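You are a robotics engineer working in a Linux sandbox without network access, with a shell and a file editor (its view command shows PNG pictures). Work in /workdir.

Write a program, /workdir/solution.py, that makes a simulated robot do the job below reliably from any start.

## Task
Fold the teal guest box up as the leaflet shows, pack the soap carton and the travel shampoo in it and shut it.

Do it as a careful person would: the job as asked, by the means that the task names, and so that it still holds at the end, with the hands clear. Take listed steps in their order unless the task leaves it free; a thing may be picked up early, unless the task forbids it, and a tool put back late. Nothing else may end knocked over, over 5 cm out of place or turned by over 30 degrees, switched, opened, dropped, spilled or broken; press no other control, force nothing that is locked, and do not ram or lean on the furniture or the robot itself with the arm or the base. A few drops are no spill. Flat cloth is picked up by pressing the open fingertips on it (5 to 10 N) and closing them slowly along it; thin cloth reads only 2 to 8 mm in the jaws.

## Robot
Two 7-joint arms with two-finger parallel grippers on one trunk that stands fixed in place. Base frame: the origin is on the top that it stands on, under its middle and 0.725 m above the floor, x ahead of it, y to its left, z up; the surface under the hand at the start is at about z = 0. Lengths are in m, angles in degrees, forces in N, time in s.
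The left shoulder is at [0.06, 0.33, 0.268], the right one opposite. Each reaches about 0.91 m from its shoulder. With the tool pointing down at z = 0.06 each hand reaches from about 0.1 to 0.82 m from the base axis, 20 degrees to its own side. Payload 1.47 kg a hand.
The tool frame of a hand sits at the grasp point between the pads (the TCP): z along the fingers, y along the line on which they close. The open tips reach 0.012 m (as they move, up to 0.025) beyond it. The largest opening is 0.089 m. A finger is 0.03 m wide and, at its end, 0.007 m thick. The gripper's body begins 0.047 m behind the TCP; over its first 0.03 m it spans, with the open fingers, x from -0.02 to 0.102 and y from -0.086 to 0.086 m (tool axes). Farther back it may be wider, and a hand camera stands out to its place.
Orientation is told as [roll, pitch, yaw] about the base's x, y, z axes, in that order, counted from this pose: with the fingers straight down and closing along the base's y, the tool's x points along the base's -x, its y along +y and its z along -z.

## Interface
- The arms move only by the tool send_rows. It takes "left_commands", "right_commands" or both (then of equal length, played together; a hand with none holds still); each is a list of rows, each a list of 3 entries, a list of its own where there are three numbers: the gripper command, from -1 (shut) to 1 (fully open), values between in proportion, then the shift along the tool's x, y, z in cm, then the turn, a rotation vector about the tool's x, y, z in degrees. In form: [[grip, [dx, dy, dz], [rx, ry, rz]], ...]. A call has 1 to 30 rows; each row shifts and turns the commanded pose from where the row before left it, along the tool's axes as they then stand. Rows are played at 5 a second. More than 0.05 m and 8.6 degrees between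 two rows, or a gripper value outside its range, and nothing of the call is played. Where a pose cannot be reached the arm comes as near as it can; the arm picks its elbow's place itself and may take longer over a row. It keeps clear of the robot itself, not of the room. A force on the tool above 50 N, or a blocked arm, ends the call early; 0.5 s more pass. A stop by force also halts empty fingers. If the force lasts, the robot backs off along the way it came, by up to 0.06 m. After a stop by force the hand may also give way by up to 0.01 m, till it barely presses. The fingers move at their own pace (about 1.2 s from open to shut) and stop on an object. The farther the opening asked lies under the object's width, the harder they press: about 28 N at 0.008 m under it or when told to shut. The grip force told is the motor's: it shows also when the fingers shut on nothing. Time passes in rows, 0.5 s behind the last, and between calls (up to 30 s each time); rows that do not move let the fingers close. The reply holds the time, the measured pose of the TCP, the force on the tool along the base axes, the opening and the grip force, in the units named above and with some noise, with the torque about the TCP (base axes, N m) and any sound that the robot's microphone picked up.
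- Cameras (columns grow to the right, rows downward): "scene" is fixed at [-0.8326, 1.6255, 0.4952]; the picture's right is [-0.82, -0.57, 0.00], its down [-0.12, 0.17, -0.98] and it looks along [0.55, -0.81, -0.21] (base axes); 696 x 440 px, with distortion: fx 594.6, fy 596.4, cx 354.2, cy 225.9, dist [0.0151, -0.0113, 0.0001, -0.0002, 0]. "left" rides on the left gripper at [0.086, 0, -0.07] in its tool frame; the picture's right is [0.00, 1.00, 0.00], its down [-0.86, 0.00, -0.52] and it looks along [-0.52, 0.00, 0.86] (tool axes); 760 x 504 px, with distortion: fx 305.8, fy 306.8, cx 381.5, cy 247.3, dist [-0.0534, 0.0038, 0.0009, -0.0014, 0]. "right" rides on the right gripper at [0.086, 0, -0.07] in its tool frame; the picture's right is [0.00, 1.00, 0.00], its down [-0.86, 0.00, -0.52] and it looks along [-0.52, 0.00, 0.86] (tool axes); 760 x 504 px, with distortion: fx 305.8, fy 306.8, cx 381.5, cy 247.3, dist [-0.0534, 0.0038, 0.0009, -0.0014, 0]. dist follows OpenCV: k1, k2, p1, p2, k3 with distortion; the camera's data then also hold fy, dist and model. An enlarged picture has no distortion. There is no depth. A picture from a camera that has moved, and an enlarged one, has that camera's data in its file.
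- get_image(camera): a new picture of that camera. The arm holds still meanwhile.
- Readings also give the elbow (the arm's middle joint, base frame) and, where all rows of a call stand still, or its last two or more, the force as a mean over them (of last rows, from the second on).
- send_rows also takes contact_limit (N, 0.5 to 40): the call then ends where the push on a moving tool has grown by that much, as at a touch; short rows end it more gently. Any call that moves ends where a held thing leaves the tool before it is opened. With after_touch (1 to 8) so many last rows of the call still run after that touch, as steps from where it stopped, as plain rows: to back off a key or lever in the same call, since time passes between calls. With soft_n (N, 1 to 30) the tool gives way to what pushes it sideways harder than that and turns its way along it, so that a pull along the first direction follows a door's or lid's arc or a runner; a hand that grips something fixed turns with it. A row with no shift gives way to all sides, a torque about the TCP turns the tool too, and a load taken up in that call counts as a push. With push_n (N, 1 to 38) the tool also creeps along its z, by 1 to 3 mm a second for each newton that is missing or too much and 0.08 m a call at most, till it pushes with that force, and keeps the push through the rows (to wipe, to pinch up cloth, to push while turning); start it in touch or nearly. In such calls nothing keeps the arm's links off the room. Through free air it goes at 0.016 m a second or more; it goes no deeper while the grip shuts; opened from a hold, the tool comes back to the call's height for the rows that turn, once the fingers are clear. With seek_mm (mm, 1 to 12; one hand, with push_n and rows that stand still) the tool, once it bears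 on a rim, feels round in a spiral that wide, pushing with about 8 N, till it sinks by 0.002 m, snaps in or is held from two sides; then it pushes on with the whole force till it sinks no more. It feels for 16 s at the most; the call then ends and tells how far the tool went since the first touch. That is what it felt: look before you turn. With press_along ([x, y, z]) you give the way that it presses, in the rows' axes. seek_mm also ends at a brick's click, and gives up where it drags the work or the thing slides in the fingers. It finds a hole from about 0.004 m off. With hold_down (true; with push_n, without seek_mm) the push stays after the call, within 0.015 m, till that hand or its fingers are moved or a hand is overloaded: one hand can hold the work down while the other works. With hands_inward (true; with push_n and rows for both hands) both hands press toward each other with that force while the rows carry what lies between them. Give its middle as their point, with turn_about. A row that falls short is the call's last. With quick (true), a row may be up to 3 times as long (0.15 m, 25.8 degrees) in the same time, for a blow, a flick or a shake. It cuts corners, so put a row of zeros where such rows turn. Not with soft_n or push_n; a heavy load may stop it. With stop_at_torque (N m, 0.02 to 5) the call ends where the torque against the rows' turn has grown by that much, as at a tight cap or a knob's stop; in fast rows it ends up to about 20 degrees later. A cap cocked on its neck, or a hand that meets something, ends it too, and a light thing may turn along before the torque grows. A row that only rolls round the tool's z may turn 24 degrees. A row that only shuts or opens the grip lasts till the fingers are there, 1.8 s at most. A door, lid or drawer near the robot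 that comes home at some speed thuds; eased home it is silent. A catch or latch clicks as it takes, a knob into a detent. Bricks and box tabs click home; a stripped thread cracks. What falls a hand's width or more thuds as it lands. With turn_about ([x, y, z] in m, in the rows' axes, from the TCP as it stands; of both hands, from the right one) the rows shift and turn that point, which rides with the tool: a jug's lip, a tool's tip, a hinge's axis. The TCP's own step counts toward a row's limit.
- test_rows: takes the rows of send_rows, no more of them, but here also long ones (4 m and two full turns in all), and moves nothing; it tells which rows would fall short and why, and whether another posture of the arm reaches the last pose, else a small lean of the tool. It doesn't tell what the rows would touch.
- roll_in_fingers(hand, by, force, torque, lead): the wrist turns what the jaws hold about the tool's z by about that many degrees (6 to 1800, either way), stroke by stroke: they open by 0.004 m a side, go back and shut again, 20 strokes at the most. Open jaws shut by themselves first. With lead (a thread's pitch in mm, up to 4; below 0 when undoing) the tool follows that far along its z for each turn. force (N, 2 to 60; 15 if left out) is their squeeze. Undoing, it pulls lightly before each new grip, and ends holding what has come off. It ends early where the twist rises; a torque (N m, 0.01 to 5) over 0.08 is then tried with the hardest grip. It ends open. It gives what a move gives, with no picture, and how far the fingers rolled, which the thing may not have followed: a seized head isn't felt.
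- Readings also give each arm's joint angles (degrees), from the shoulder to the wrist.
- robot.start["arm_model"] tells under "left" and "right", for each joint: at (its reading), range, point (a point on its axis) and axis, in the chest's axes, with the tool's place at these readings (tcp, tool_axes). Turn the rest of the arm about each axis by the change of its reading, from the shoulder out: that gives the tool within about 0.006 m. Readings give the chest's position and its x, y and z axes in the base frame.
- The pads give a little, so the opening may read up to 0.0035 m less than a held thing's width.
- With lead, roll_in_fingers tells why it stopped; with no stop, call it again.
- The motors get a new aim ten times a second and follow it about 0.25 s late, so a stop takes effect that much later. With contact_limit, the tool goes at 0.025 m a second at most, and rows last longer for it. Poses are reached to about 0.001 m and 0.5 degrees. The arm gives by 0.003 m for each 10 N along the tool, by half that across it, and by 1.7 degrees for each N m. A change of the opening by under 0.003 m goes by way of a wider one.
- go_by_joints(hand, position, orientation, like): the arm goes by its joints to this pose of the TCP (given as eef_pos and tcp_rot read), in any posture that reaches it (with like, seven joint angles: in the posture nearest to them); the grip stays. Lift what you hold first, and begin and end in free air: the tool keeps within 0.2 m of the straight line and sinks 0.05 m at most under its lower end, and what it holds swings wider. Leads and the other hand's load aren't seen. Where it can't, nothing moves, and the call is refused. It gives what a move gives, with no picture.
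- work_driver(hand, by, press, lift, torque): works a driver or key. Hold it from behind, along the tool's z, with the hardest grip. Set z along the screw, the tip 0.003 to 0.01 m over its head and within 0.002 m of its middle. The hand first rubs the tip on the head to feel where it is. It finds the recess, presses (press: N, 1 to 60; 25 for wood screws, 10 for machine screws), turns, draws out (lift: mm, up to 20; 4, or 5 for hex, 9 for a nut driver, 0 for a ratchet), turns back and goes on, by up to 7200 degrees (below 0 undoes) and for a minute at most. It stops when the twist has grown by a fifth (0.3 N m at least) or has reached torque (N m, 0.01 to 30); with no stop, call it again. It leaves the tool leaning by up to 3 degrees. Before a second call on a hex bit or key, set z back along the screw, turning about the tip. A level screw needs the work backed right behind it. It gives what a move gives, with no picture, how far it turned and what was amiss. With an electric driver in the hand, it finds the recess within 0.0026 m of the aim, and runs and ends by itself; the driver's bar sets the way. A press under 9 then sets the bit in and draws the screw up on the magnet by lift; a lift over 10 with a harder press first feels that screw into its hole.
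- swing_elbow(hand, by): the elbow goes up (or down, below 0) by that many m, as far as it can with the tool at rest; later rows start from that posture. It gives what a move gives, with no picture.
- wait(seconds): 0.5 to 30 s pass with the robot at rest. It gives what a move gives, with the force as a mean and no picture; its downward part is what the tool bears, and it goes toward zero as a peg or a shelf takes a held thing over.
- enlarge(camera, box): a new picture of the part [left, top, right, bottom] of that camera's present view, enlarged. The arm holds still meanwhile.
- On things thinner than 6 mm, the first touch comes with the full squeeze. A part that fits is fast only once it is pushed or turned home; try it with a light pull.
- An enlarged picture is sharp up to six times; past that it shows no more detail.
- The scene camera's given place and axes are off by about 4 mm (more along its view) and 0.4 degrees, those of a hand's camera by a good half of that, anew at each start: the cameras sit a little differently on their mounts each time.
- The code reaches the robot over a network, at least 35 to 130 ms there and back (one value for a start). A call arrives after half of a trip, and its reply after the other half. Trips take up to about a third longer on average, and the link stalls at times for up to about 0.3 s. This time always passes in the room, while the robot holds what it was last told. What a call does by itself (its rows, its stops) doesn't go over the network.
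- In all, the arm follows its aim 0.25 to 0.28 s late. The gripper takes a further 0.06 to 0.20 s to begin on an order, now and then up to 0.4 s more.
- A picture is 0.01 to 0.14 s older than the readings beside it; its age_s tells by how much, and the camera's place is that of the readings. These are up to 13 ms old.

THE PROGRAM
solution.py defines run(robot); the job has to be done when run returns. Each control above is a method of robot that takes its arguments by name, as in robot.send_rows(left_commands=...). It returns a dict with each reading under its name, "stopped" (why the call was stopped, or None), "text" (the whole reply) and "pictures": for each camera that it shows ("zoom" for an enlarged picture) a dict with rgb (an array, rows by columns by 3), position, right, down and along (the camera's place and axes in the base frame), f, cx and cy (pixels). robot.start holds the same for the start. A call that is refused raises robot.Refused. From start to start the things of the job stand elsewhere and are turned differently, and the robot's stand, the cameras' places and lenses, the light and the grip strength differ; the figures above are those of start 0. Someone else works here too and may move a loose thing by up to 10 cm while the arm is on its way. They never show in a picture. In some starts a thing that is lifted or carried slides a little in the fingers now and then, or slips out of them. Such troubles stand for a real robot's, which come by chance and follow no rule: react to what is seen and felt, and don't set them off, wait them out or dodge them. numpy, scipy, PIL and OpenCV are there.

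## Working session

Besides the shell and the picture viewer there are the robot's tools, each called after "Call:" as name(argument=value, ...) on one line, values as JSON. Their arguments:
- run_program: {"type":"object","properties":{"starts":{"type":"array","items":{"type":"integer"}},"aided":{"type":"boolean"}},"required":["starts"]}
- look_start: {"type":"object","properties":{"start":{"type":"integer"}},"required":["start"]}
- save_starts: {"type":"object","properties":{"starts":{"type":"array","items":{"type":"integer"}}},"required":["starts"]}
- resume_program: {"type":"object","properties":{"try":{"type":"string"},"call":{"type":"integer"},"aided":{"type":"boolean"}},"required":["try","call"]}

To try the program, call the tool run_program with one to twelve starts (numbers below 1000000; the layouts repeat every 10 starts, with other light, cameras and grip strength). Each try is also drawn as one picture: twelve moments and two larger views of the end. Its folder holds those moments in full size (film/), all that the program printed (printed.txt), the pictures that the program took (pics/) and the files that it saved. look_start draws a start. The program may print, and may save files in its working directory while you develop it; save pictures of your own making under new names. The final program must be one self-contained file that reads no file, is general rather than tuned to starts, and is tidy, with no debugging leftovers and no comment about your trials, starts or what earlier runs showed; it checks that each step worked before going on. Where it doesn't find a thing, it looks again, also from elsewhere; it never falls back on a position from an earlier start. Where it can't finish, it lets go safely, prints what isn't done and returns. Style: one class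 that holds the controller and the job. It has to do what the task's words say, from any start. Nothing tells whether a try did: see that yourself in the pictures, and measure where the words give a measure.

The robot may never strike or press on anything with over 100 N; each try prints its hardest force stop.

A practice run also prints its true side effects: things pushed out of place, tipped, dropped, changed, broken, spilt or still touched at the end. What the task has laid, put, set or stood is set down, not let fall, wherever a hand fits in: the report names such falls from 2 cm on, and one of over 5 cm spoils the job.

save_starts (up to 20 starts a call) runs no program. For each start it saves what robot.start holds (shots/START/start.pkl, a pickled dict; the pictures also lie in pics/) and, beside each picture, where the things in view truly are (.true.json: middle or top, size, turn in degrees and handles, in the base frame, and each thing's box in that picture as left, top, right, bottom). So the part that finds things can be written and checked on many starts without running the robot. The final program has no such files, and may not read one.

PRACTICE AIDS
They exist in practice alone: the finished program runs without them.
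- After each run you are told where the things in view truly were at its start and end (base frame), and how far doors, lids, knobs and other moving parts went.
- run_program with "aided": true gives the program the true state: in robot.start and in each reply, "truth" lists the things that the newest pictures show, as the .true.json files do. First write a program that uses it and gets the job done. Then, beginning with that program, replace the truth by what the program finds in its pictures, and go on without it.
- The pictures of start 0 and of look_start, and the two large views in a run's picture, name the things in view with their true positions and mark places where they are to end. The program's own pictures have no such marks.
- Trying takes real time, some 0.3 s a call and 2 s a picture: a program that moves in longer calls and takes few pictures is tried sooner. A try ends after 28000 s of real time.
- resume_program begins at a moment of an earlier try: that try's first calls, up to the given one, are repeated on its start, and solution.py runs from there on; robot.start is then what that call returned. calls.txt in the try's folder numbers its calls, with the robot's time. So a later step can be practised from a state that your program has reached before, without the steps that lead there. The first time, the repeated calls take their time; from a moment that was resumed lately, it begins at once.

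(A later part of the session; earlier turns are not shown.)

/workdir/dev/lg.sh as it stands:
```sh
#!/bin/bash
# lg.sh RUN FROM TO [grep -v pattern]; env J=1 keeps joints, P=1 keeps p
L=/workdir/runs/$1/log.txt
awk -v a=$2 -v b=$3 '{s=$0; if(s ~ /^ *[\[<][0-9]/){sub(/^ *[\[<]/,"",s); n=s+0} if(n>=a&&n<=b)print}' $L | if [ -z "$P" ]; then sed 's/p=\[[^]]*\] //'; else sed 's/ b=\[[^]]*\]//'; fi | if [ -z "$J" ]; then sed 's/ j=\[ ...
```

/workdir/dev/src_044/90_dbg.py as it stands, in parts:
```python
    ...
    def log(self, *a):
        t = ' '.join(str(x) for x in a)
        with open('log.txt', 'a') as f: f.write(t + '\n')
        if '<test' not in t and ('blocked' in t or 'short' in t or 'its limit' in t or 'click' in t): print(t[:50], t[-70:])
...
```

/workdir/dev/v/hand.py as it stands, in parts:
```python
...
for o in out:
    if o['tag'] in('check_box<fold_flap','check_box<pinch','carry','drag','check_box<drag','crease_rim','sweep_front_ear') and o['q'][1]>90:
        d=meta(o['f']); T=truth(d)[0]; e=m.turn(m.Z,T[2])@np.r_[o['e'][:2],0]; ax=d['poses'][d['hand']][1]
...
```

```bash
cd /workdir; for d in runs/043_* runs/040_*; do echo "== $d"; grep -h -A0 "shut:\|pulled:\|stroke_down<roll_side\|> lock_side\|click" $d/log.txt | sed 's/p=\[[^]]*\] //; s/ j=\[[^]]*\]//; s/box=.*tilt=[0-9]*//; s/<roll_side<lock_side//; s/  */ /g' | cut -c1-150 | grep -v "let_go" | awk '{print} /lock_side:/{exit}'; done 2>/dev/null | head -130
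```

```text
== runs/043_start200
[292 522s] stroke_down l b=[88.6 0.1 11.1] e=[-0.1 0.4 -0.9]/0 F=[-1.0, -0.3, -0.2] w=6.8 
[293 525s] stroke_down l b=[88.6 0.3 22.4] e=[-0.3 0.7 0.4]/0 F=[0.7, 0.5, 2.8] w=6.4 
[294 527s] stroke_down l b=[88.6 -0.7 11.2] e=[0.7 0.7 1.2]/0 F=[-0.3, 1.8, 4.8] w=6.4 
--
 <297> lock_side: BW=89 LBE=90 LFE=86 LIW=14 LOW=24 LWT=49 RBE=90 RFE=90 RIW=97 ROW=90 RWT=82
== runs/043_start201
[254 467s] stroke_down l b=[87.1 -1.2 12.7] e=[ 1.2 -1.1 0.7]/0 F=[0.1, 1.9, 0.4] w=8.3 row 7 (left hand): the held thing left the tool
[255 468s] stroke_down l b=[88.4 0.1 12.8] e=[-0.1 0.2 0.8]/0 F=[-0.1, 3.0, 0.2] w=6.9 O=[ 1 -3 -1] 
[256 471s] stroke_down l b=[88. -0.4 22.5] e=[ 0.4 -0.1 0.5]/0 F=[0.0, 2.5, 0.4] w=7.3 O=[ 0 -2 1] 
[257 472s] stroke_down l b=[87.2 -1.6 13.6] e=[ 1.6 -0.9 3.6]/0 F=[-0.1, 3.3, 5.5] w=7.3 O=[ 0 -3 0] 
--
 <260> lock_side: BW=89 LBE=92 LFE=88 LIW=16 LOW=25 LWT=47 RBE=90 RFE=90 RIW=94 ROW=90 RWT=85
== runs/043_start202
[344 587s] stroke_down l b=[88.8 -0.3 11.5] e=[ 0.3 0.5 -0.5]/0 F=[0.2, 0.1, 0.6] w=6.7 
[345 590s] stroke_down l b=[88.7 -0.5 21.2] e=[ 0.6 0.9 -0.8]/0 F=[0.2, 3.6, -0.5] w=6.6 O=[ 0 -3 1] 
[346 591s] stroke_down l b=[88.7 -0.3 14.7] e=[0.4 0.9 4.7]/0 F=[1.0, 2.0, -0.6] w=6.6 O=[ 0 -2 1] row 5 (left hand): the held thing left the tool
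[347 592s] stroke_down l b=[87.6 -0.6 12.9] e=[ 0.6 -0.2 2.9]/0 F=[0.8, 4.6, 4.5] w=6.6 
--
 <350> lock_side: BW=90 LBE=91 LFE=86 LIW=14 LOW=26 LWT=49 RBE=90 RFE=90 RIW=98 ROW=90 RWT=82
== runs/043_start203
[336 549s] stroke_down r b=[-88.2 -0.5 10.8] e=[ 0.5 0.1 -1.2]/0 F=[0.4, -0.4, 0.2] w=6.0 
[337 551s] stroke_down r b=[-89.1 -0.4 21.6] e=[ 0.4 -0.8 -0.4]/0 F=[1.1, -0.2, 0.7] w=6.8 
[338 553s] stroke_down r b=[-88.4 -0.7 12.5] e=[ 0.7 -0. 2.5]/1 F=[0.4, -0.7, -0.3] w=6.4 row 5 (right hand): the held thing left the tool
[339 554s] stroke_down r b=[-87.6 -1.2 11.8] e=[1.2 0.7 1.8]/0 F=[-0.1, -2.3, 5.7] w=6.4 
--
 <342> lock_side: BW=89 LBE=90 LFE=90 LIW=100 LOW=90 LWT=79 RBE=90 RFE=87 RIW=14 ROW=26 RWT=48
== runs/043_start204
[309 492s] stroke_down l b=[89.2 1.4 11.2] e=[-1.4 1. -0.8]/0 F=[-1.3, -0.3, 0.5] w=6.3 
[310 495s] stroke_down l b=[87.9 0.5 21.3] e=[-0.5 0.6 -0.7]/0 F=[0.0, 1.0, 1.0] w=6.9 
[311 497s] stroke_down l b=[87.9 -0.3 11.7] e=[0.3 0.6 1.7]/0 F=[-0.5, 1.2, 4.0] w=6.9 
--
 <314> lock_side: BW=90 LBE=89 LFE=86 LIW=13 LOW=24 LWT=51 RBE=90 RFE=90 RIW=100 ROW=90 RWT=79
== runs/043_start205
 <361> lock_side: BW=88 LBE=86 LFE=85 LIW=59 LOW=49 LWT=42 RBE=90 RFE=88 RIW=12 ROW=25 RWT=49
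== runs/043_start206
[318 534s] stroke_down r b=[-87.6 -0.3 12.4] e=[0.3 0.7 0.4]/0 F=[0.4, 0.9, -0.7] w=6.5 row 7 (right hand): the held thing left the tool
[319 535s] stroke_down r b=[-88.5 -0.2 12.6] e=[ 0.2 -0.2 0.6]/0 F=[-0.4, 1.3, -0.6] w=6.5 
[320 538s] stroke_down r b=[-88.2 -0.7 21.6] e=[ 0.7 -0.1 -0.4]/0 F=[1.3, 0.8, 2.5] w=6.7 
[321 540s] stroke_down r b=[-87.5 -0.7 11.5] e=[0.7 0.6 1.5]/0 F=[-0.4, 0.1, 6.4] w=6.6 heard: click, click
--
 <324> lock_side: BW=89 LBE=90 LFE=90 LIW=92 LOW=90 LWT=87 RBE=84 RFE=84 RIW=14 ROW=25 RWT=48
== runs/043_start207
[235 439s] stroke_down l b=[89.5 1.4 10. ] e=[-1.4 1.3 -2. ]/0 F=[0.6, -1.7, 0.1] w=6.2 O=[0 2 3] 
[236 442s] stroke_down l b=[87.6 1.2 20.8] e=[-1.2 0.6 -1.2]/0 F=[0.3, 0.8, -0.2] w=6.9 O=[ 0 -1 3] 
[237 443s] stroke_down l b=[86.9 -0.1 11.4] e=[ 0.1 -0. 1.4]/0 F=[-0.2, 1.2, 5.3] w=6.9 O=[ 0 -1 3] 
--
 <240> lock_side: BW=90 LBE=90 LFE=88 LIW=13 LOW=25 LWT=51 RBE=90 RFE=90 RIW=101 ROW=90 RWT=78
== runs/043_start208
[327 579s] stroke_down r b=[-89. 0. 11.9] e=[ 0. -0.7 -0.1]/0 F=[0.5, -0.1, -0.9] w=6.7 
[328 582s] stroke_down r b=[-88.5 0.5 21.7] e=[-0.5 -1. -0.3]/0 F=[1.5, -1.3, 0.7] w=7.1 
[329 584s] stroke_down r b=[-88.2 -1.8 12. ] e=[ 1.9 -0.6 2. ]/0 F=[-1.2, -2.1, 5.4] w=6.8 
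--
 <332> lock_side: BW=89 LBE=90 LFE=90 LIW=106 LOW=90 LWT=74 RBE=89 RFE=86 RIW=14 ROW=25 RWT=48
== runs/043_start209
[320 543s] stroke_down l b=[89.3 0.6 11.4] e=[-0.6 1.1 -0.6]/0 F=[1.8, 2.7, 0.9] w=6.6 O=[ 0 -3 0] 
[321 546s] stroke_down l b=[87.3 0. 21.5] e=[-0. 0.1 -0.5]/0 F=[0.9, 2.6, -0.9] w=6.6 O=[ 0 -3 1] row 8 (left hand): the held thing left the tool
[322 548s] stroke_down l b=[88.3 0.2 21.6] e=[-0.2 1.1 -0.4]/0 F=[0.7, 2.2, -0.5] w=6.6 O=[-2 -3 0] 
[323 550s] stroke_down l b=[87.8 0.3 9.6] e=[-0.3 0.6 -0.4]/0 F=[0.9, 2.1, 0.4] w=6.4 
--
 <326> lock_side: BW=88 LBE=89 LFE=86 LIW=15 LOW=25 LWT=46 RBE=86 RFE=85 RIW=64 ROW=50 RWT=46
== runs/043_start211
[258 444s] stroke_down l b=[88.6 0.5 11.2] e=[-0.5 0.3 -0.8]/0 F=[-0.2, 0.8, 0.3] w=6.8 
[259 447s] stroke_down l b=[88.6 -0. 21.7] e=[ 0. 0.6 -0.3]/0 F=[1.0, 0.6, 1.5] w=6.5 
[260 448s] stroke_down l b=[88.4 0.1 10.3] e=[-0.1 0.4 0.3]/0 F=[-0.2, 0.6, 2.4] w=6.5 
--
 <263> lock_side: BW=89 LBE=90 LFE=86 LIW=27 LOW=24 LWT=30 RBE=90 RFE=90 RIW=100 ROW=90 RWT=79
== runs/043_start219
[311 539s] stroke_down l b=[87.9 -0.9 11.5] e=[ 0.9 -0.4 -0.5]/0 F=[0.3, 2.1, -0.9] w=6.5 row 7 (left hand): the held thing left the tool
[312 540s] stroke_down l b=[88.4 -0.4 12. ] e=[0.4 0.1 0. ]/0 F=[1.7, 2.8, -0.8] w=6.5 O=[-1 -2 0] 
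[313 544s] stroke_down l b=[87.8 -0.9 22.5] e=[ 0.9 -0.3 0.5]/0 F=[0.8, 3.0, 0.3] w=7.7 O=[-1 -4 -1] row 8 (left hand): the held thing left the tool
[314 545s] stroke_down l b=[88.5 0.2 21.9] e=[-0.2 0.4 -0.1]/0 F=[1.7, 2.6, 0.2] w=6.5 
[315 547s] stroke_down l b=[87.7 -0.2 20.7] e=[ 0.2 -0.4 10.7]/0 F=[-7.2, 10.2, 27.0] w=6.5 O=[-1 -3 0] 
--
 <318> lock_side: LBE=91 LFE=86 LIW=15 LOW=26 LWT=46 RBE=90 RFE=90 RIW=96 ROW=90 RWT=83
== runs/040_start1
 <344> shut: BW=89 LBE=91 LFE=86 LIW=14 LOW=25 LWT=49 RBE=90 RFE=90 RIW=104 ROW=90 RWT=76
--
 <347> pulled: BW=89 LBE=91 LFE=86 LIW=14 LOW=25 LWT=49 RBE=90 RFE=90 RIW=95 ROW=90 RWT=86
--
 <350> lock_side: LBE=91 LFE=86 LIW=14 LOW=25 LWT=49 RBE=90 RFE=90 RIW=94 ROW=90 RWT=85
== runs/040_start17
 <238> shut: BW=88 LBE=90 LFE=86 LIW=14 LOW=26 LWT=48 RBE=90 RFE=90 RIW=116 ROW=90 RWT=64
--
 <241> pulled: BW=88 LBE=90 LFE=86 LIW=14 LOW=26 LWT=48 RBE=90 RFE=90 RIW=103 ROW=90 RWT=78
--
 <244> lock_side: BW=88 LBE=90 LFE=86 LIW=14 LOW=26 LWT=48 RBE=90 RFE=90 RIW=102 ROW=90 RWT=78
== runs/040_start2
 <337> shut: BW=89 LBE=91 LFE=88 LIW=14 LOW=24 LWT=50 RBE=90 RFE=90 RIW=98 ROW=90 RWT=82
--
[339 608s] roll_side<lock_side<lock_walls l b=[88.2 -1.3 13. ] e=[ 1.3 -0.2 3. ]/0 F=[0.7, 2.6, 5.0] w=6.9 heard: click, click
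 <340> pulled: BW=89 LBE=91 LFE=88 LIW=14 LOW=24 LWT=50 RBE=90 RFE=90 RIW=92 ROW=90 RWT=88
--
 <343> lock_side: BW=89 LBE=91 LFE=88 LIW=14 LOW=24 LWT=50 RBE=90 RFE=90 RIW=92 ROW=90 RWT=88
== runs/040_start22
 <278> shut: BW=89 LBE=91 LFE=89 LIW=14 LOW=25 LWT=47 RBE=90 RFE=90 RIW=110 ROW=90 RWT=70
--
 <281> pulled: BW=89 LBE=90 LFE=89 LIW=14 LOW=25 LWT=47 RBE=90 RFE=90 RIW=96 ROW=90 RWT=84
--
 <284> lock_side: BW=89 LBE=90 LFE=89 LIW=14 LOW=25 LWT=47 RBE=90 RFE=90 RIW=96 ROW=90 RWT=83
== runs/040_start27
 <244> shut: BW=88 LBE=90 LFE=87 LIW=14 LOW=24 LWT=49 RBE=90 RFE=90 RIW=102 ROW=90 RWT=79
--
 <247> pulled: BW=89 LBE=91 LFE=87 LIW=14 LOW=24 LWT=49 RBE=90 RFE=90 RIW=94 ROW=90 RWT=87
--
 <250> lock_side: BW=88 LBE=91 LFE=87 LIW=14 LOW=24 LWT=49 RBE=90 RFE=90 RIW=93 ROW=90 RWT=86
== runs/040_start3
 <322> shut: BW=88 FW=83 LBE=90 LFE=90 LIW=111 LOW=90 LWT=69 RBE=91 RFE=86 RIW=16 ROW=24 RWT=46
--
 <326> pulled: BW=89 FW=84 LBE=90 LFE=90 LIW=96 LOW=90 LWT=84 RBE=91 RFE=86 RIW=16 ROW=24 RWT=46
--
 <329> lock_side: BW=88 LBE=90 LFE=90 LIW=96 LOW=90 LWT=83 RBE=91 RFE=86 RIW=16 ROW=24 RWT=46
== runs/040_start37
 <235> shut: BW=89 LBE=91 LFE=86 LIW=16 LOW=26 LWT=47 RBE=90 RFE=90 RIW=101 ROW=90 RWT=79
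--
 <238> pulled: BW=89 LBE=91 LFE=86 LIW=16 LOW=26 LWT=47 RBE=90 RFE=90 RIW=97 ROW=90 RWT=84
--
 <241> lock_side: BW=89 LBE=91 LFE=86 LIW=16 LOW=26 LWT=47 RBE=90 RFE=90 RIW=96 ROW=90 RWT=84
== runs/040_start4
 <344> lock_side: BW=89 LBE=90 LFE=87 LIW=14 LOW=22 LWT=50 RBE=87 RFE=87 RIW=77 RWT=-4
== runs/040_start6
 <285> shut: BW=88 LBE=90 LFE=90 LIW=105 LOW=90 LWT=75 RBE=91 RFE=88 RIW=15 ROW=26 RWT=48
--
[287 483s] roll_side<lock_side<lock_walls r b=[-87.2 -0.2 13.3] e=[0.1 1.3 3.3]/0 F=[-0.3, -2.2, 6.3] w=6.2 heard: click, click
 <288> pulled: BW=89 LBE=90 LFE=90 LIW=93 LOW=90 LWT=88 RBE=92 RFE=88 RIW=15 ROW=26 RWT=48
--
 <291> lock_side: BW=89 LBE=90 LFE=90 LIW=93 LOW=90 LWT=88 RBE=87 RFE=88 RIW=15 ROW=26 RWT=47
== runs/040_start7
 <259> shut: BW=90 LBE=90 LFE=86 LIW=16 LOW=25 LWT=48 RBE=90 RFE=90 RIW=114 ROW=90 RWT=66
--
```

```bash
cd /workdir; cat > dev/fw.py <<'EOF'
import re,sys,glob
for d in sorted(sum([glob.glob(f'runs/{r}_start*') for r in sys.argv[1:]],[])):
    try: L=open(d+'/log.txt').read().split('\n')
    except: continue
    fw=[];out=[];side=None;n=0
    for l in L:
        m=re.match(r'\s*<(\d+)> ([^:]*): box',l)
        if 'roll_side' in l and side is None: side='R' if re.search(r' l p=',l) else 'L'; pre=dict(last)
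        if not m: continue
        v={k:int(x) for k,x in re.findall(r'(\w+)=(-?\d+)(?= |$)',l)}
        last=dict(globals().get('last',{}),**v)
        if side is None:
            if 'FW' in v: fw.append(v['FW'])
        else:
            if m[2] in('shut','pulled','lock_side'): out.append(f"{m[2]}={v.get(side+'WT')}" + (f"(FW{v['FW']})" if 'FW' in v else '') + (f"(BW{v['BW']})" if 'BW' in v and m[2]=='shut' else ''))
            if m[2]=='lock_side': break
    if side: print(d[5:],side,'FW',fw[-3:],'rim0',pre.get(side+'WT'),'in0',pre.get(side+'IW'),*out)
EOF
python3 dev/fw.py 040 041 043 044
```

```text
040_start1 R FW [82, 82, 82] rim0 50 in0 14 shut=76(BW89) pulled=86 lock_side=85
040_start17 R FW [80, 80, 80] rim0 48 in0 15 shut=64(BW88) pulled=78 lock_side=78
040_start2 R FW [82, 82, 82] rim0 49 in0 14 shut=82(BW89) pulled=88 lock_side=88
040_start22 R FW [81, 81, 81] rim0 50 in0 13 shut=70(BW89) pulled=84 lock_side=83
040_start27 R FW [82, 82, 82] rim0 48 in0 15 shut=79(BW88) pulled=87 lock_side=86
040_start3 L FW [80, 80, 80] rim0 50 in0 13 shut=69(FW83)(BW88) pulled=84(FW84) lock_side=83
040_start37 R FW [81, 81, 81] rim0 48 in0 16 shut=79(BW89) pulled=84 lock_side=84
040_start4 R FW [81, 81, 81] rim0 49 in0 14 lock_side=-4
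040_start6 L FW [83, 83, 83] rim0 50 in0 13 shut=75(BW88) pulled=88 lock_side=88
040_start7 R FW [81, 81, 81] rim0 47 in0 17 shut=66(BW90) pulled=79 lock_side=78
040_start9 R FW [81, 81, 81] rim0 49 in0 14 lock_side=-4
041_start100 R FW [79, 79, 79] rim0 48 in0 16 pulled=79 lock_side=79
041_start102 R FW [81, 81, 81] rim0 50 in0 12 pulled=86 lock_side=86
041_start103 L FW [79, 79, 79] rim0 48 in0 14 pulled=76 lock_side=76
041_start104 R FW [79, 79, 79] rim0 49 in0 14 pulled=78 lock_side=78
041_start105 L FW [79, 79, 79] rim0 46 in0 15 pulled=75 lock_side=75
041_start106 L FW [82, 82, 82] rim0 50 in0 14 pulled=86 lock_side=86
041_start107 R FW [80, 80, 80] rim0 50 in0 12 pulled=79 lock_side=79
041_start108 L FW [80, 80, 80] rim0 47 in0 22 pulled=77 lock_side=77
041_start117 R FW [79, 79, 79] rim0 46 in0 16 pulled=74 lock_side=74
041_start127 R FW [79, 79, 79] rim0 49 in0 16 pulled=77 lock_side=76
043_start200 R FW [80, 80, 80] rim0 50 in0 12 lock_side=82
043_start201 R FW [80, 80, 80] rim0 50 in0 14 lock_side=85
043_start202 R FW [81, 80, 80] rim0 49 in0 14 lock_side=82
043_start203 L FW [81, 80, 80] rim0 48 in0 15 lock_side=79
043_start204 R FW [80, 79, 79] rim0 49 in0 14 lock_side=79
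043_start205 L FW [75, 75, 75] rim0 50 in0 13 lock_side=42
043_start206 L FW [82, 82, 82] rim0 49 in0 14 lock_side=87
043_start207 R FW [80, 80, 80] rim0 48 in0 14 lock_side=78
043_start208 L FW [79, 79, 79] rim0 50 in0 13 lock_side=74
043_start209 R FW [78, 78, 78] rim0 50 in0 13 lock_side=46
043_start211 R FW [80, 80, 80] rim0 49 in0 14 lock_side=79
043_start219 R FW [79, 79, 79] rim0 50 in0 13 lock_side=83
044_start300 R FW [80, 80, 80] rim0 48 in0 15 shut=65(BW88) pulled=69 lock_side=48
044_start301 R FW [81, 81, 81] rim0 48 in0 15 shut=71(BW89) pulled=78 lock_side=78
044_start302 R FW [81, 81, 81] rim0 51 in0 11 shut=69(BW90) pulled=82 lock_side=82
044_start303 L FW [80, 80, 80] rim0 51 in0 12 shut=62(BW88) pulled=70 lock_side=49
044_start304 R FW [79, 79, 79] rim0 49 in0 14 shut=61(BW89) pulled=65 lock_side=47
044_start305 L FW [79, 79, 79] rim0 50 in0 14 shut=60(BW88) pulled=68 lock_side=48
044_start306 L FW [81, 81, 81] rim0 50 in0 14 shut=72(BW88) pulled=80 lock_side=80
044_start307 R FW [79, 79, 79] rim0 48 in0 15 shut=59(BW89) pulled=62 lock_side=46
044_start308 L FW [80, 80, 80] rim0 47 in0 16 shut=64(BW84) pulled=68 lock_side=47
044_start309 R FW [81, 81, 81] rim0 49 in0 13 shut=70(BW89) pulled=81 lock_side=81
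044_start319 R FW [80, 80, 80] rim0 48 in0 13 shut=66(BW89) pulled=76 lock_side=77
044_start329 R FW [80, 80, 80] rim0 50 in0 11 shut=73(FW83)(BW89) pulled=82(FW84) lock_side=82
```

```bash
cd /workdir; for d in runs/044_*; do echo -n "$d: "; grep -o "> [a-z_<]*: box.* FW=[0-9]*" $d/log.txt | sed 's/: box.* FW=/=/; s/> //; s/check_box<//' | head -16 | tr '\n' ' '; echo; done; grep -n "pushed" runs/0[23]*/log.txt | grep "FW=1" | tail -12 | cut -c1-200
```

```text
runs/044_start300: fold_flap=81 pinch=81 carry=81 pinch=81 sweep_front_ear=81 pinch=81 sweep_front_ear=81 fold_flap=81 fold_flap=81 crease_rim=80 fold_flap=80 fold_flap=80 crease_rim=80 pinch=80 survey=82 survey=82 
runs/044_start301: fold_flap=82 pinch=82 carry=82 pinch=82 sweep_front_ear=82 pinch=82 sweep_front_ear=82 fold_flap=82 fold_flap=82 crease_rim=81 fold_flap=81 fold_flap=81 crease_rim=81 pinch=81 check_item<pick=84 put_in_box=84 
runs/044_start302: fold_flap=82 pinch=82 carry=82 pinch=82 sweep_front_ear=82 pinch=82 sweep_front_ear=81 fold_flap=81 fold_flap=81 pinch=81 carry=81 fold_flap=81 fold_flap=81 crease_rim=81 fold_flap=81 fold_flap=81 
runs/044_start303: fold_flap=81 pinch=81 carry=81 pinch=81 sweep_front_ear=81 pinch=81 sweep_front_ear=80 fold_flap=80 fold_flap=80 crease_rim=80 fold_flap=80 fold_flap=80 crease_rim=80 pinch=80 survey=82 survey=82 
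runs/044_start304: fold_flap=80 pinch=80 carry=79 pinch=79 sweep_front_ear=79 pinch=79 sweep_front_ear=79 fold_flap=79 fold_flap=79 crease_rim=79 fold_flap=79 fold_flap=79 crease_rim=79 pinch=79 survey=80 survey=80 
runs/044_start305: fold_flap=81 pinch=81 carry=80 pinch=80 sweep_front_ear=80 pinch=80 sweep_front_ear=79 fold_flap=79 fold_flap=79 crease_rim=79 fold_flap=79 fold_flap=79 crease_rim=79 pinch=79 survey=81 survey=81 
runs/044_start306: fold_flap=83 pinch=83 carry=83 pinch=83 sweep_front_ear=82 pinch=82 sweep_front_ear=82 fold_flap=82 fold_flap=82 crease_rim=81 fold_flap=81 fold_flap=81 crease_rim=81 pinch=81 check_item<pick=84 put_in_box=84 
runs/044_start307: fold_flap=80 pinch=80 carry=80 pinch=80 sweep_front_ear=80 pinch=80 sweep_front_ear=80 fold_flap=80 fold_flap=80 crease_rim=79 fold_flap=79 fold_flap=79 crease_rim=79 pinch=79 pinch=81 survey=80 
runs/044_start308: fold_flap=81 pinch=81 carry=80 pinch=80 sweep_front_ear=80 pinch=80 sweep_front_ear=80 fold_flap=80 fold_flap=80 crease_rim=80 fold_flap=80 fold_flap=80 crease_rim=80 pinch=80 survey=82 survey=82 
runs/044_start309: fold_flap=82 pinch=82 carry=82 pinch=82 sweep_front_ear=82 pinch=82 sweep_front_ear=82 fold_flap=82 fold_flap=81 crease_rim=81 fold_flap=81 fold_flap=81 crease_rim=81 pinch=81 check_item<pick=84 put_in_box=84 
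runs/044_start319: fold_flap=81 pinch=81 carry=81 pinch=81 sweep_front_ear=81 pinch=81 sweep_front_ear=81 fold_flap=81 fold_flap=81 crease_rim=80 fold_flap=80 fold_flap=80 crease_rim=80 pinch=80 check_item<pick=84 put_in_box=84 
runs/044_start329: fold_flap=83 pinch=83 carry=82 pinch=82 sweep_front_ear=82 pinch=82 sweep_front_ear=81 fold_flap=81 fold_flap=81 crease_rim=80 fold_flap=80 fold_flap=80 crease_rim=80 pinch=80 shut=83 pulled=84 
runs/037_start9/log.txt:124:   <74> pushed: box=[0.183, 0.128, 0.001] yaw=55.0 tilt=0 FW=155 LFE=-47 RFE=-47
runs/039_start1/log.txt:78:   <65> pushed: box=[0.188, 0.097, 0.001] yaw=66.0 tilt=0 FW=160 LFE=-62 RFE=-62
runs/039_start11/log.txt:83:   <70> pushed: box=[0.184, 0.096, 0.001] yaw=67.0 tilt=0 FW=156 LFE=-49 RFE=-49
runs/039_start12/log.txt:112:   <94> pushed: box=[0.128, 0.095, 0.001] yaw=108.0 tilt=0 FW=160 LFE=-65 RFE=-65
runs/039_start17/log.txt:55:   <44> pushed: box=[0.161, -0.03, 0.001] yaw=97.0 tilt=0 FW=159 LFE=-57 RFE=-57
runs/039_start2/log.txt:69:   <54> pushed: box=[0.145, 0.099, 0.001] yaw=108.0 tilt=0 FW=159 LFE=-57 RFE=-57
runs/039_start22/log.txt:71:   <56> pushed: box=[0.144, 0.099, 0.001] yaw=108.0 tilt=0 FW=158 LFE=-54 RFE=-54
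runs/039_start27/log.txt:57:   <46> pushed: box=[0.161, -0.029, 0.001] yaw=97.0 tilt=0 FW=159 LFE=-58 RFE=-58
runs/039_start37/log.txt:59:   <47> pushed: box=[0.161, -0.03, 0.001] yaw=97.0 tilt=0 FW=160 LFE=-62 RFE=-62
runs/039_start4/log.txt:203:   <115> pushed: box=[0.18, 0.029, 0.001] yaw=27.0 tilt=0 FW=154 LFE=-23 RFE=-23
runs/039_start6/log.txt:97:   <76> pushed: box=[0.191, -0.067, 0.001] yaw=137.0 tilt=0 FW=161 LFE=-67 RFE=-67
runs/039_start7/log.txt:61:   <50> pushed: box=[0.161, -0.03, 0.001] yaw=97.0 tilt=0 FW=156 LFE=-48 RFE=-48
```

```bash
cd /workdir; grep -n "DONE" runs/044_start307/log.txt; W=200 dev/lg.sh 044_start307 55 100
```

```text
20:   <11> DONE find the box, the soap and the shampoo
54:   <28> DONE clear the work place
84:   <54> DONE crease the front wall
143:   <104> DONE crease the front ears
270:   <220> DONE crease the back ears and the side walls
55 rise<carry<step l b=[-20.3 -136.8 80.6] e=[-1.3 0.5 0.6]/0 F=[-0.1,-0.8,-0.9] w=0.0 O=[-3 -5 19] 
56 rise<carry<step r b=[-21. 12.6 72.] e=[-1.6 -1. -8.]/0 F=[0.3,0.2,0.3] w=0.1 
57 by_joints<true_up<rise r b=[-19.7 10.8 80.2] e=[0.1 0.4 0.2]/0 F=[0.4,0.0,-0.1] w=0.1 
 <carry left 0.0088 4
58 rise<travel<park r b=[-20.4 11.9 100.6] e=[-0.9 -0.4 0.6]/0 F=[0.1,-0.4,-0.2] w=0.1 
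 <route right [0.002]
59 by_joints<travel<park r b=[-232.8 -102.9 119.9] e=[-0.4 -0.1 -0.1]/0 F=[0.0,0.1,0.2] w=0.1 
60 rise<travel<pinch l b=[-20.5 -137.3 87.3] e=[-0.7 0.4 -0.5]/0 F=[0.0,-0.4,-0.5] w=0.0 
61 travel<pinch<carry l b=[-54.6 -72. 88.3] e=[-0.6 0.4 0.5]/0 F=[0.1,-0.1,0.4] w=60.2 
 <62> check_box<pinch: box=[0.16,-0.03,0.001] yaw=97.0 tilt=0 FW=80 LFE=-22 RFE=-22
 (62) ok 81/84(84) err 0.1 -1.2 -0.4 
63 pinch<carry<step l b=[-53.8 -61.7 28.6] e=[-1.6 1.6 -0.]/0 F=[-0.3,0.1,0.1] w=60.2 
64 set_gap<grip_card<pinch l b=[-54.7 -62.5 29.3] e=[-0.7 0.8 0.6]/0 F=[0.7,-0.2,2.3] w=1.8 
65 carry<step l b=[-42.7 -152.3 29.5] e=[-0.9 0.3 0.5]/0 F=[-1.4,-0.1,3.1] w=1.8 
66 let_go<carry<step l b=[-54.3 -62.5 29.3] e=[-0.5 0.7 0.6]/0 F=[-0.6,1.2,3.5] w=1.8 
67 set_gap<let_go<carry l b=[-54.6 -62.3 28.5] e=[-0.6 0.4 -0.2]/0 F=[0.1,-0.1,0.4] w=50.2 
68 let_go<carry<step l b=[-54.9 -71.5 88.] e=[-1.5 0.1 0.2]/0 F=[0.2,0.1,-0.2] w=50.2 
 <69> carry: box=[0.259,0.0,0.001] yaw=90.0 tilt=0 FW=80 LFE=-22 RFE=-22
 (69) ok 84/86(86) err -0.8 -1.3 -0.4 
70 rise<travel<park l b=[-52.5 -71.8 100.3] e=[-1.3 1.2 0.3]/0 F=[-0.2,0.2,0.4] w=50.2 
71 by_joints<true_up<rise l b=[-53.7 -72.9 100.] e=[-0.2 -0.1 -0.]/0 F=[0.1,-0.4,-0.4] w=50.2 
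72 travel<park<make_room l b=[251.2 -26.7 120.] e=[-1.2 0.2 0.]/0 F=[0.6,0.6,0.2] w=50.2 
73 travel<pinch<sweep_front_ear r b=[-60.3 -73.1 86.3] e=[-0.1 -0.3 -1.5]/0 F=[-0.3,-0.2,-0.3] w=49.4 
 <74> check_box<pinch: box=[0.259,0.0,0.001] yaw=90.0 tilt=0 FW=80 LFE=-22 RFE=-22
 (74) ok 123/132(134) err -0.5 0.9 -0.3 
75 pinch<sweep_front_ear<crease_once r b=[-59.2 -64.7 28.5] e=[-0.5 1.2 -0.2]/0 F=[-0.4,0.8,-0.4] w=49.4 
76 set_gap<grip_card<pinch r b=[-60.1 -65.4 28.7] e=[0.2 0.3 0.1]/0 F=[-0.7,-0.9,0.3] w=1.9 
77 sweep_front_ear<crease_once<step r b=[-60. -59.7 29.2] e=[-0.7 0.4 -0.1]/0 F=[-0.5,0.6,-0.4] w=1.9 
78 travel<sweep_front_ear<crease_once l b=[101.3 -85.8 20.5] e=[-0.2 -0.3 0.5]/0 F=[0.5,0.5,0.4] w=0.1 
79 sweep_front_ear<crease_once<step l b=[65.3 -38.7 20.5] e=[0.1 0.2 0.5]/0 F=[-0.4,-0.2,-0.1] w=0.1 
80 sweep_front_ear<crease_once<step l b=[128.6 -38. 19.1] e=[-0. 0.6 -0.9]/0 F=[0.0,-0.2,0.0] w=0.1 
81 rise<sweep_front_ear<crease_once l b=[129.8 -37.2 79.9] e=[-0.8 1.8 -0.1]/0 F=[1.0,0.8,0.1] w=0.1 
82 by_joints<true_up<rise l b=[127.6 -38. 79.7] e=[0. -0.4 -0.3]/0 F=[1.0,-0.6,0.1] w=0.1 
83 let_go<sweep_front_ear<crease_once r b=[-59.9 -65. 28.6] e=[-0.5 0.5 0.1]/0 F=[-0.6,0.2,0.8] w=1.9 
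84 set_gap<let_go<sweep_front_ear r b=[-59.3 -65.4 28.4] e=[-0.1 1.2 -0.1]/0 F=[-0.6,0.1,-0.4] w=39.9 
85 let_go<sweep_front_ear<crease_once r b=[-61.2 -76.6 87.8] e=[0.2 -0.8 0.3]/0 F=[-0.6,-0.1,0.6] w=39.9 
 <86> sweep_front_ear: box=[0.259,0.001,0.001] yaw=90.0 tilt=0 FW=80 LFE=-22 RFE=85
 (86) ok 111/116(115) err -0.5 0.6 -0.3 
87 rise<travel<park r b=[-62.8 -75.5 99.9] e=[-0.6 -1.4 -0.1]/0 F=[-0.6,0.4,0.4] w=39.9 
88 by_joints<true_up<rise r b=[-61.9 -76.3 100.2] e=[0.2 -0.5 0.2]/0 F=[0.1,1.2,0.3] w=39.9 
89 travel<park<make_room r b=[-249.4 -32.4 119.7] e=[-0.5 0.9 -0.3]/0 F=[0.0,1.1,-0.4] w=39.9 
90 rise<travel<pinch l b=[127.1 -37.9 86.7] e=[0. 0.1 -0.9]/0 F=[0.2,-0.3,0.8] w=0.1 
91 travel<pinch<sweep_front_ear l b=[60.8 -75.4 88.7] e=[1.2 0.8 1.1]/0 F=[-0.2,-0.4,1.0] w=50.0 
 <92> check_box<pinch: box=[0.259,0.001,0.001] yaw=90.0 tilt=0 FW=80 LFE=-22 RFE=85
 (92) ok 131/133(132) err 0.1 -0.4 -0.5 
93 pinch<sweep_front_ear<crease_once l b=[60.5 -63.3 29.2] e=[1.2 0.9 0.6]/0 F=[0.2,0.1,-1.0] w=50.0 
94 set_gap<grip_card<pinch l b=[60.2 -62.3 29.1] e=[0.2 0.6 0.6]/0 F=[-0.5,-0.3,0.4] w=2.1 
95 sweep_front_ear<crease_once<step l b=[59.6 -57. 29.5] e=[-0.1 0. 0.8]/0 F=[-0.5,0.1,1.3] w=2.1 
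96 travel<sweep_front_ear<crease_once r b=[-99.3 -87.3 17.7] e=[1.1 1.9 -2.3]/0 F=[-0.2,0.3,-0.6] w=0.0 
97 sweep_front_ear<crease_once<step r b=[-64.8 -37.9 20.3] e=[-0.6 0.3 0.3]/0 F=[-0.3,-0.7,0.6] w=0.0 
98 sweep_front_ear<crease_once<step r b=[-127.7 -38.6 20.1] e=[0.6 0.3 0.1]/0 F=[0.1,1.3,0.3] w=0.0 
99 rise<sweep_front_ear<crease_once r b=[-127.2 -38.6 80.3] e=[0.6 0.8 0.3]/0 F=[1.2,0.2,0.2] w=0.0 
100 sweep_front_ear<crease_once<step l b=[60. -89.4 29.5] e=[1.8 0.1 0.8]/0 F=[0.1,0.2,0.1] w=2.1 
```

```bash
cd /workdir; for d in runs/039_start{1,11,12,17,2,22,27,37,4,6,7}; do grep -B1 -A6 "pushed: .* FW=1" $d/log.txt | head -8 | grep "pushed\|^\[.*fold_flap\|> fold_flap" | sed -n '1,2p;$p' | sed 's/p=\[[^]]*\] //; s/ j=\[[^]]*\]//; s/box=.*tilt=/t/; s/<crease_once<raise_a_handle//; s/  */ /g' | cut -c1-150 | tr '\n' ' '; echo; done; echo; for d in runs/044_*; do n=$(grep -m1 "DONE crease the front wall" $d/log.txt | sed 's/ *<//; s/>.*//'); W=150 dev/lg.sh $(basename $d) $((n-5)) $n | grep "fold_flap" | grep -v "rise\|travel" | sed 's/<crease_once<raise_a_handle//; s/box=.*tilt=/t/' | awk 'NR==2||NR==1{printf "%s | ", $0} END{print $0}' | cut -c1-260; done
```

```text
[64 105s] fold_flap<once<repeat r b=[-76.6 -38.7 11.8] e=[3.4 0.1 3.9]/0 F=[6.7, -6.2, 8.8] w=0.2 O=[-3 6 20]   <65> pushed: t0 FW=160 LFE=-62 RFE=-62  <69> fold_flap: t0 FW=83 LFE=-33 RFE=-33 
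[69 108s] fold_flap<once<repeat r b=[-76.1 -38.9 12.9] e=[3.8 0.5 4.9]/0 F=[5.4, -5.0, 11.7] w=0.0 O=[-2 4 18]   <70> pushed: t0 FW=156 LFE=-49 RFE=-49  <73> fold_flap: t0 FW=82 LFE=-27 RFE=-27 
[93 156s] fold_flap<once<repeat l b=[ 77.7 -37.4 11.1] e=[1.8 0.3 3.1]/0 F=[3.4, 3.8, 11.7] w=0.0 O=[ 0 -5 18] CROWD3=0.045   <94> pushed: t0 FW=160 LFE=-65 RFE=-65  <97> fold_flap: t0 FW=83 LFE=-30 RFE=-30 
[43 82s] fold_flap<once<repeat l b=[ 77.7 -38.8 12.3] e=[3.2 0.1 4.4]/1 F=[8.1, 4.2, 8.3] w=0.1 O=[-3 -4 17]   <44> pushed: t0 FW=159 LFE=-57 RFE=-57  <47> fold_flap: t0 FW=83 LFE=-33 RFE=-33 
[53 95s] fold_flap<once<repeat l b=[ 76.9 -39.7 11.9] e=[4.2 0.2 4. ]/0 F=[7.1, 6.3, 9.4] w=0.0 O=[-2 -6 18] CROWD8=0.014   <54> pushed: t0 FW=159 LFE=-57 RFE=-57  <57> fold_flap: t0 FW=83 LFE=-31 RFE=-31 
[55 98s] fold_flap<once<repeat l b=[ 75.7 -40. 11.8] e=[ 4.8 -0.8 3.9]/1 F=[9.6, 5.2, 9.5] w=0.0 O=[-1 -6 18] CROWD8=0.015   <56> pushed: t0 FW=158 LFE=-54 RFE=-54  <59> fold_flap: t0 FW=82 LFE=-31 RFE=-31 
[45 82s] fold_flap<once<repeat l b=[ 77.1 -38.6 12.3] e=[ 3.1 -0.6 4.4]/0 F=[4.9, 1.3, 10.3] w=0.0 O=[-2 -5 18]   <46> pushed: t0 FW=159 LFE=-58 RFE=-58  <49> fold_flap: t0 FW=83 LFE=-32 RFE=-32 
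[46 83s] fold_flap<once<repeat l b=[ 77.1 -38.2 11.4] e=[ 2.6 -0.6 3.5]/0 F=[5.5, 3.4, 8.2] w=0.0 O=[-3 -4 17]   <47> pushed: t0 FW=160 LFE=-62 RFE=-62  <51> fold_flap: t0 FW=83 LFE=-33 RFE=-33 
[114 114s] fold_flap<once<repeat r b=[-78.9 -39.3 18.1] e=[ 0.7 -3.4 7.3]/1 F=[-2.3, -15.9, 27.6] w=0.2 O=[-2 2 18]   <115> pushed: t0 FW=154 LFE=-23 RFE=-23  <119> fold_flap: t0 FW=81 LFE=-10 RFE=-10 
[75 112s] fold_flap<once<repeat l b=[ 77.1 -36. 11.5] e=[ 0.9 -0.4 3.6]/1 F=[0.8, 2.9, 8.6] w=0.0 O=[-4 -4 19]   <76> pushed: t0 FW=161 LFE=-67 RFE=-67  <79> fold_flap: t0 FW=83 LFE=-33 RFE=-33 
[49 90s] fold_flap<once<repeat l b=[ 75.7 -38.6 13.7] e=[ 3.3 -1.9 5.8]/1 F=[7.9, 3.5, 10.0] w=0.0 O=[-2 -5 17]   <50> pushed: t0 FW=156 LFE=-48 RFE=-48  <53> fold_flap: t0 FW=82 LFE=-28 RFE=-28 

111 fold_flap r b=[20.6 -138.1 4.8] e=[0.5 0.6 -1.2]/0 F=[-0.4,0.8,-0.5] w=0.0 O=[-5 5 22]  | 112 fold_flap r b=[-76.5 -40.6 13.] e=[4.2 1.5 5.2]/0 F=[5.0,-1.8,11.1] w=0.0 O=[-1 2 14]  |  <115> fold_flap: t0 FW=81 LFE=-25 RBE=54 RFE=-25
68 fold_flap r b=[19.9 -137.9 6.4] e=[0.2 -0.2 0.4]/0 F=[0.6,-0.5,0.3] w=0.0 O=[-3 4 17]  | 69 fold_flap r b=[-75.8 -39.4 11.2] e=[3.7 0.8 3.5]/0 F=[6.2,-4.9,8.3] w=0.0 O=[-1 3 18]  |  <72> fold_flap: t0 FW=82 LFE=-30 RFE=-30
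51 fold_flap l b=[-20.3 -137.4 6.2] e=[-0.1 -0.3 0.2]/0 F=[0.2,0.4,-0.6] w=0.1 O=[-2 -7 18]  | 52 fold_flap l b=[76.1 -40. 11.3] e=[4. -0.7 3.6]/0 F=[8.7,6.6,8.1] w=0.1 O=[-2 -5 18] CROWD8=0.013  |  <56> fold_flap: t0 FW=82 LFE=-30 RFE=-30
118 fold_flap l b=[-19.6 -137.3 5.2] e=[-0.3 0.4 -0.8]/0 F=[-0.1,-0.8,-0.3] w=0.0 O=[-3 -4 17]  | 119 fold_flap l b=[76.8 -40. 13.] e=[3.6 -1.2 5.2]/0 F=[6.5,5.3,12.7] w=0.0 O=[-2 -3 17]  |  <122> fold_flap: t0 FW=81 LBE=53 LFE=-26 RFE=-26
155 lever<fold_flap<crease_once r b=[21.3 -141.2 40.] e=[1. 0.9 -0.6]/0 F=[-0.3,-1.0,-0.1] w=0.0 O=[-4 4 18]  | 156 fold_flap r b=[21.2 -136.5 5.1] e=[0.6 1.5 -0.9]/0 F=[-0.2,0.5,-0.1] w=0.0 O=[-4 3 17]  |  <160> fold_flap: t0 FW=80 LFE=-8 RFE=-8
116 lever<fold_flap<crease_once l b=[-20. -142.6 40.2] e=[1. 0. -0.4]/0 F=[0.0,0.2,-0.5] w=0.0 O=[-4 -4 18]  | 117 fold_flap l b=[-19.8 -138.4 6.4] e=[0.8 0.2 0.4]/0 F=[-0.1,0.8,0.3] w=0.0 O=[-4 -5 18]  |  <121> fold_flap: t0 FW=81 LBE=54 LFE=-22 RFE=-22
58 fold_flap l b=[-19.4 -138.1 4.9] e=[-0.1 0.8 -1.1]/0 F=[-0.2,0.3,-1.1] w=0.1 O=[-2 -5 17]  | 59 fold_flap l b=[76.9 -37.8 10.2] e=[1.8 0.3 2.4]/0 F=[2.7,5.0,9.2] w=0.1 O=[0 -5 16]  |  <63> fold_flap: t0 FW=83 LFE=-33 RFE=-33
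50 fold_flap l b=[-20. -137.3 6.4] e=[-0.3 -0. 0.4]/0 F=[0.1,1.2,-0.3] w=0.0 O=[-4 -5 21]  | 51 fold_flap l b=[76.8 -39.9 13.] e=[3.6 -0.8 5.3]/0 F=[7.3,4.7,12.4] w=0.0 O=[-2 -4 19]  |  <54> fold_flap: t0 FW=80 LFE=-22 RFE=-22
105 fold_flap l b=[-22.1 -137.4 5.4] e=[-0.1 -2.1 -0.6]/0 F=[-0.1,0.4,0.2] w=0.0 O=[-5 -4 17]  | 106 fold_flap l b=[75.9 -40.1 13.6] e=[3.7 -2.1 5.8]/0 F=[6.5,1.5,10.4] w=0.0 O=[-4 -6 20]  |  <109> fold_flap: t0 FW=81 LBE=54 LFE=-24 RFE=-24
75 fold_flap r b=[19.7 -137.7 4.2] e=[-0.1 -0.3 -1.8]/0 F=[-0.3,-0.1,1.1] w=0.2 O=[-2 4 18]  | 76 fold_flap r b=[-76.9 -38.7 12.9] e=[2.5 -0.5 5.1]/0 F=[5.8,-6.7,14.4] w=0.2 O=[-2 3 18]  |  <79> fold_flap: t0 FW=82 LFE=-24 RFE=-24
76 fold_flap r b=[21.3 -137.2 4.4] e=[0.4 1.3 -1.6]/0 F=[-0.1,-0.1,-0.2] w=0.3 O=[-1 3 17]  | 77 fold_flap r b=[-78.6 -39.7 12.7] e=[2.4 -2.4 4.9]/0 F=[3.4,-9.7,14.0] w=0.3 O=[-2 3 18]  |  <81> fold_flap: t0 FW=81 LFE=-24 RFE=-24
76 fold_flap r b=[19.5 -137.1 6.7] e=[-0.6 -0.1 0.7]/0 F=[0.1,-0.3,-0.5] w=0.0 O=[-2 4 17]  | 77 fold_flap r b=[-77.6 -38.2 11.5] e=[1.7 -0.8 3.8]/0 F=[4.2,-7.7,8.4] w=0.0 O=[-3 4 17]  |  <81> fold_flap: t0 FW=83 LFE=-33 RFE=-33
```

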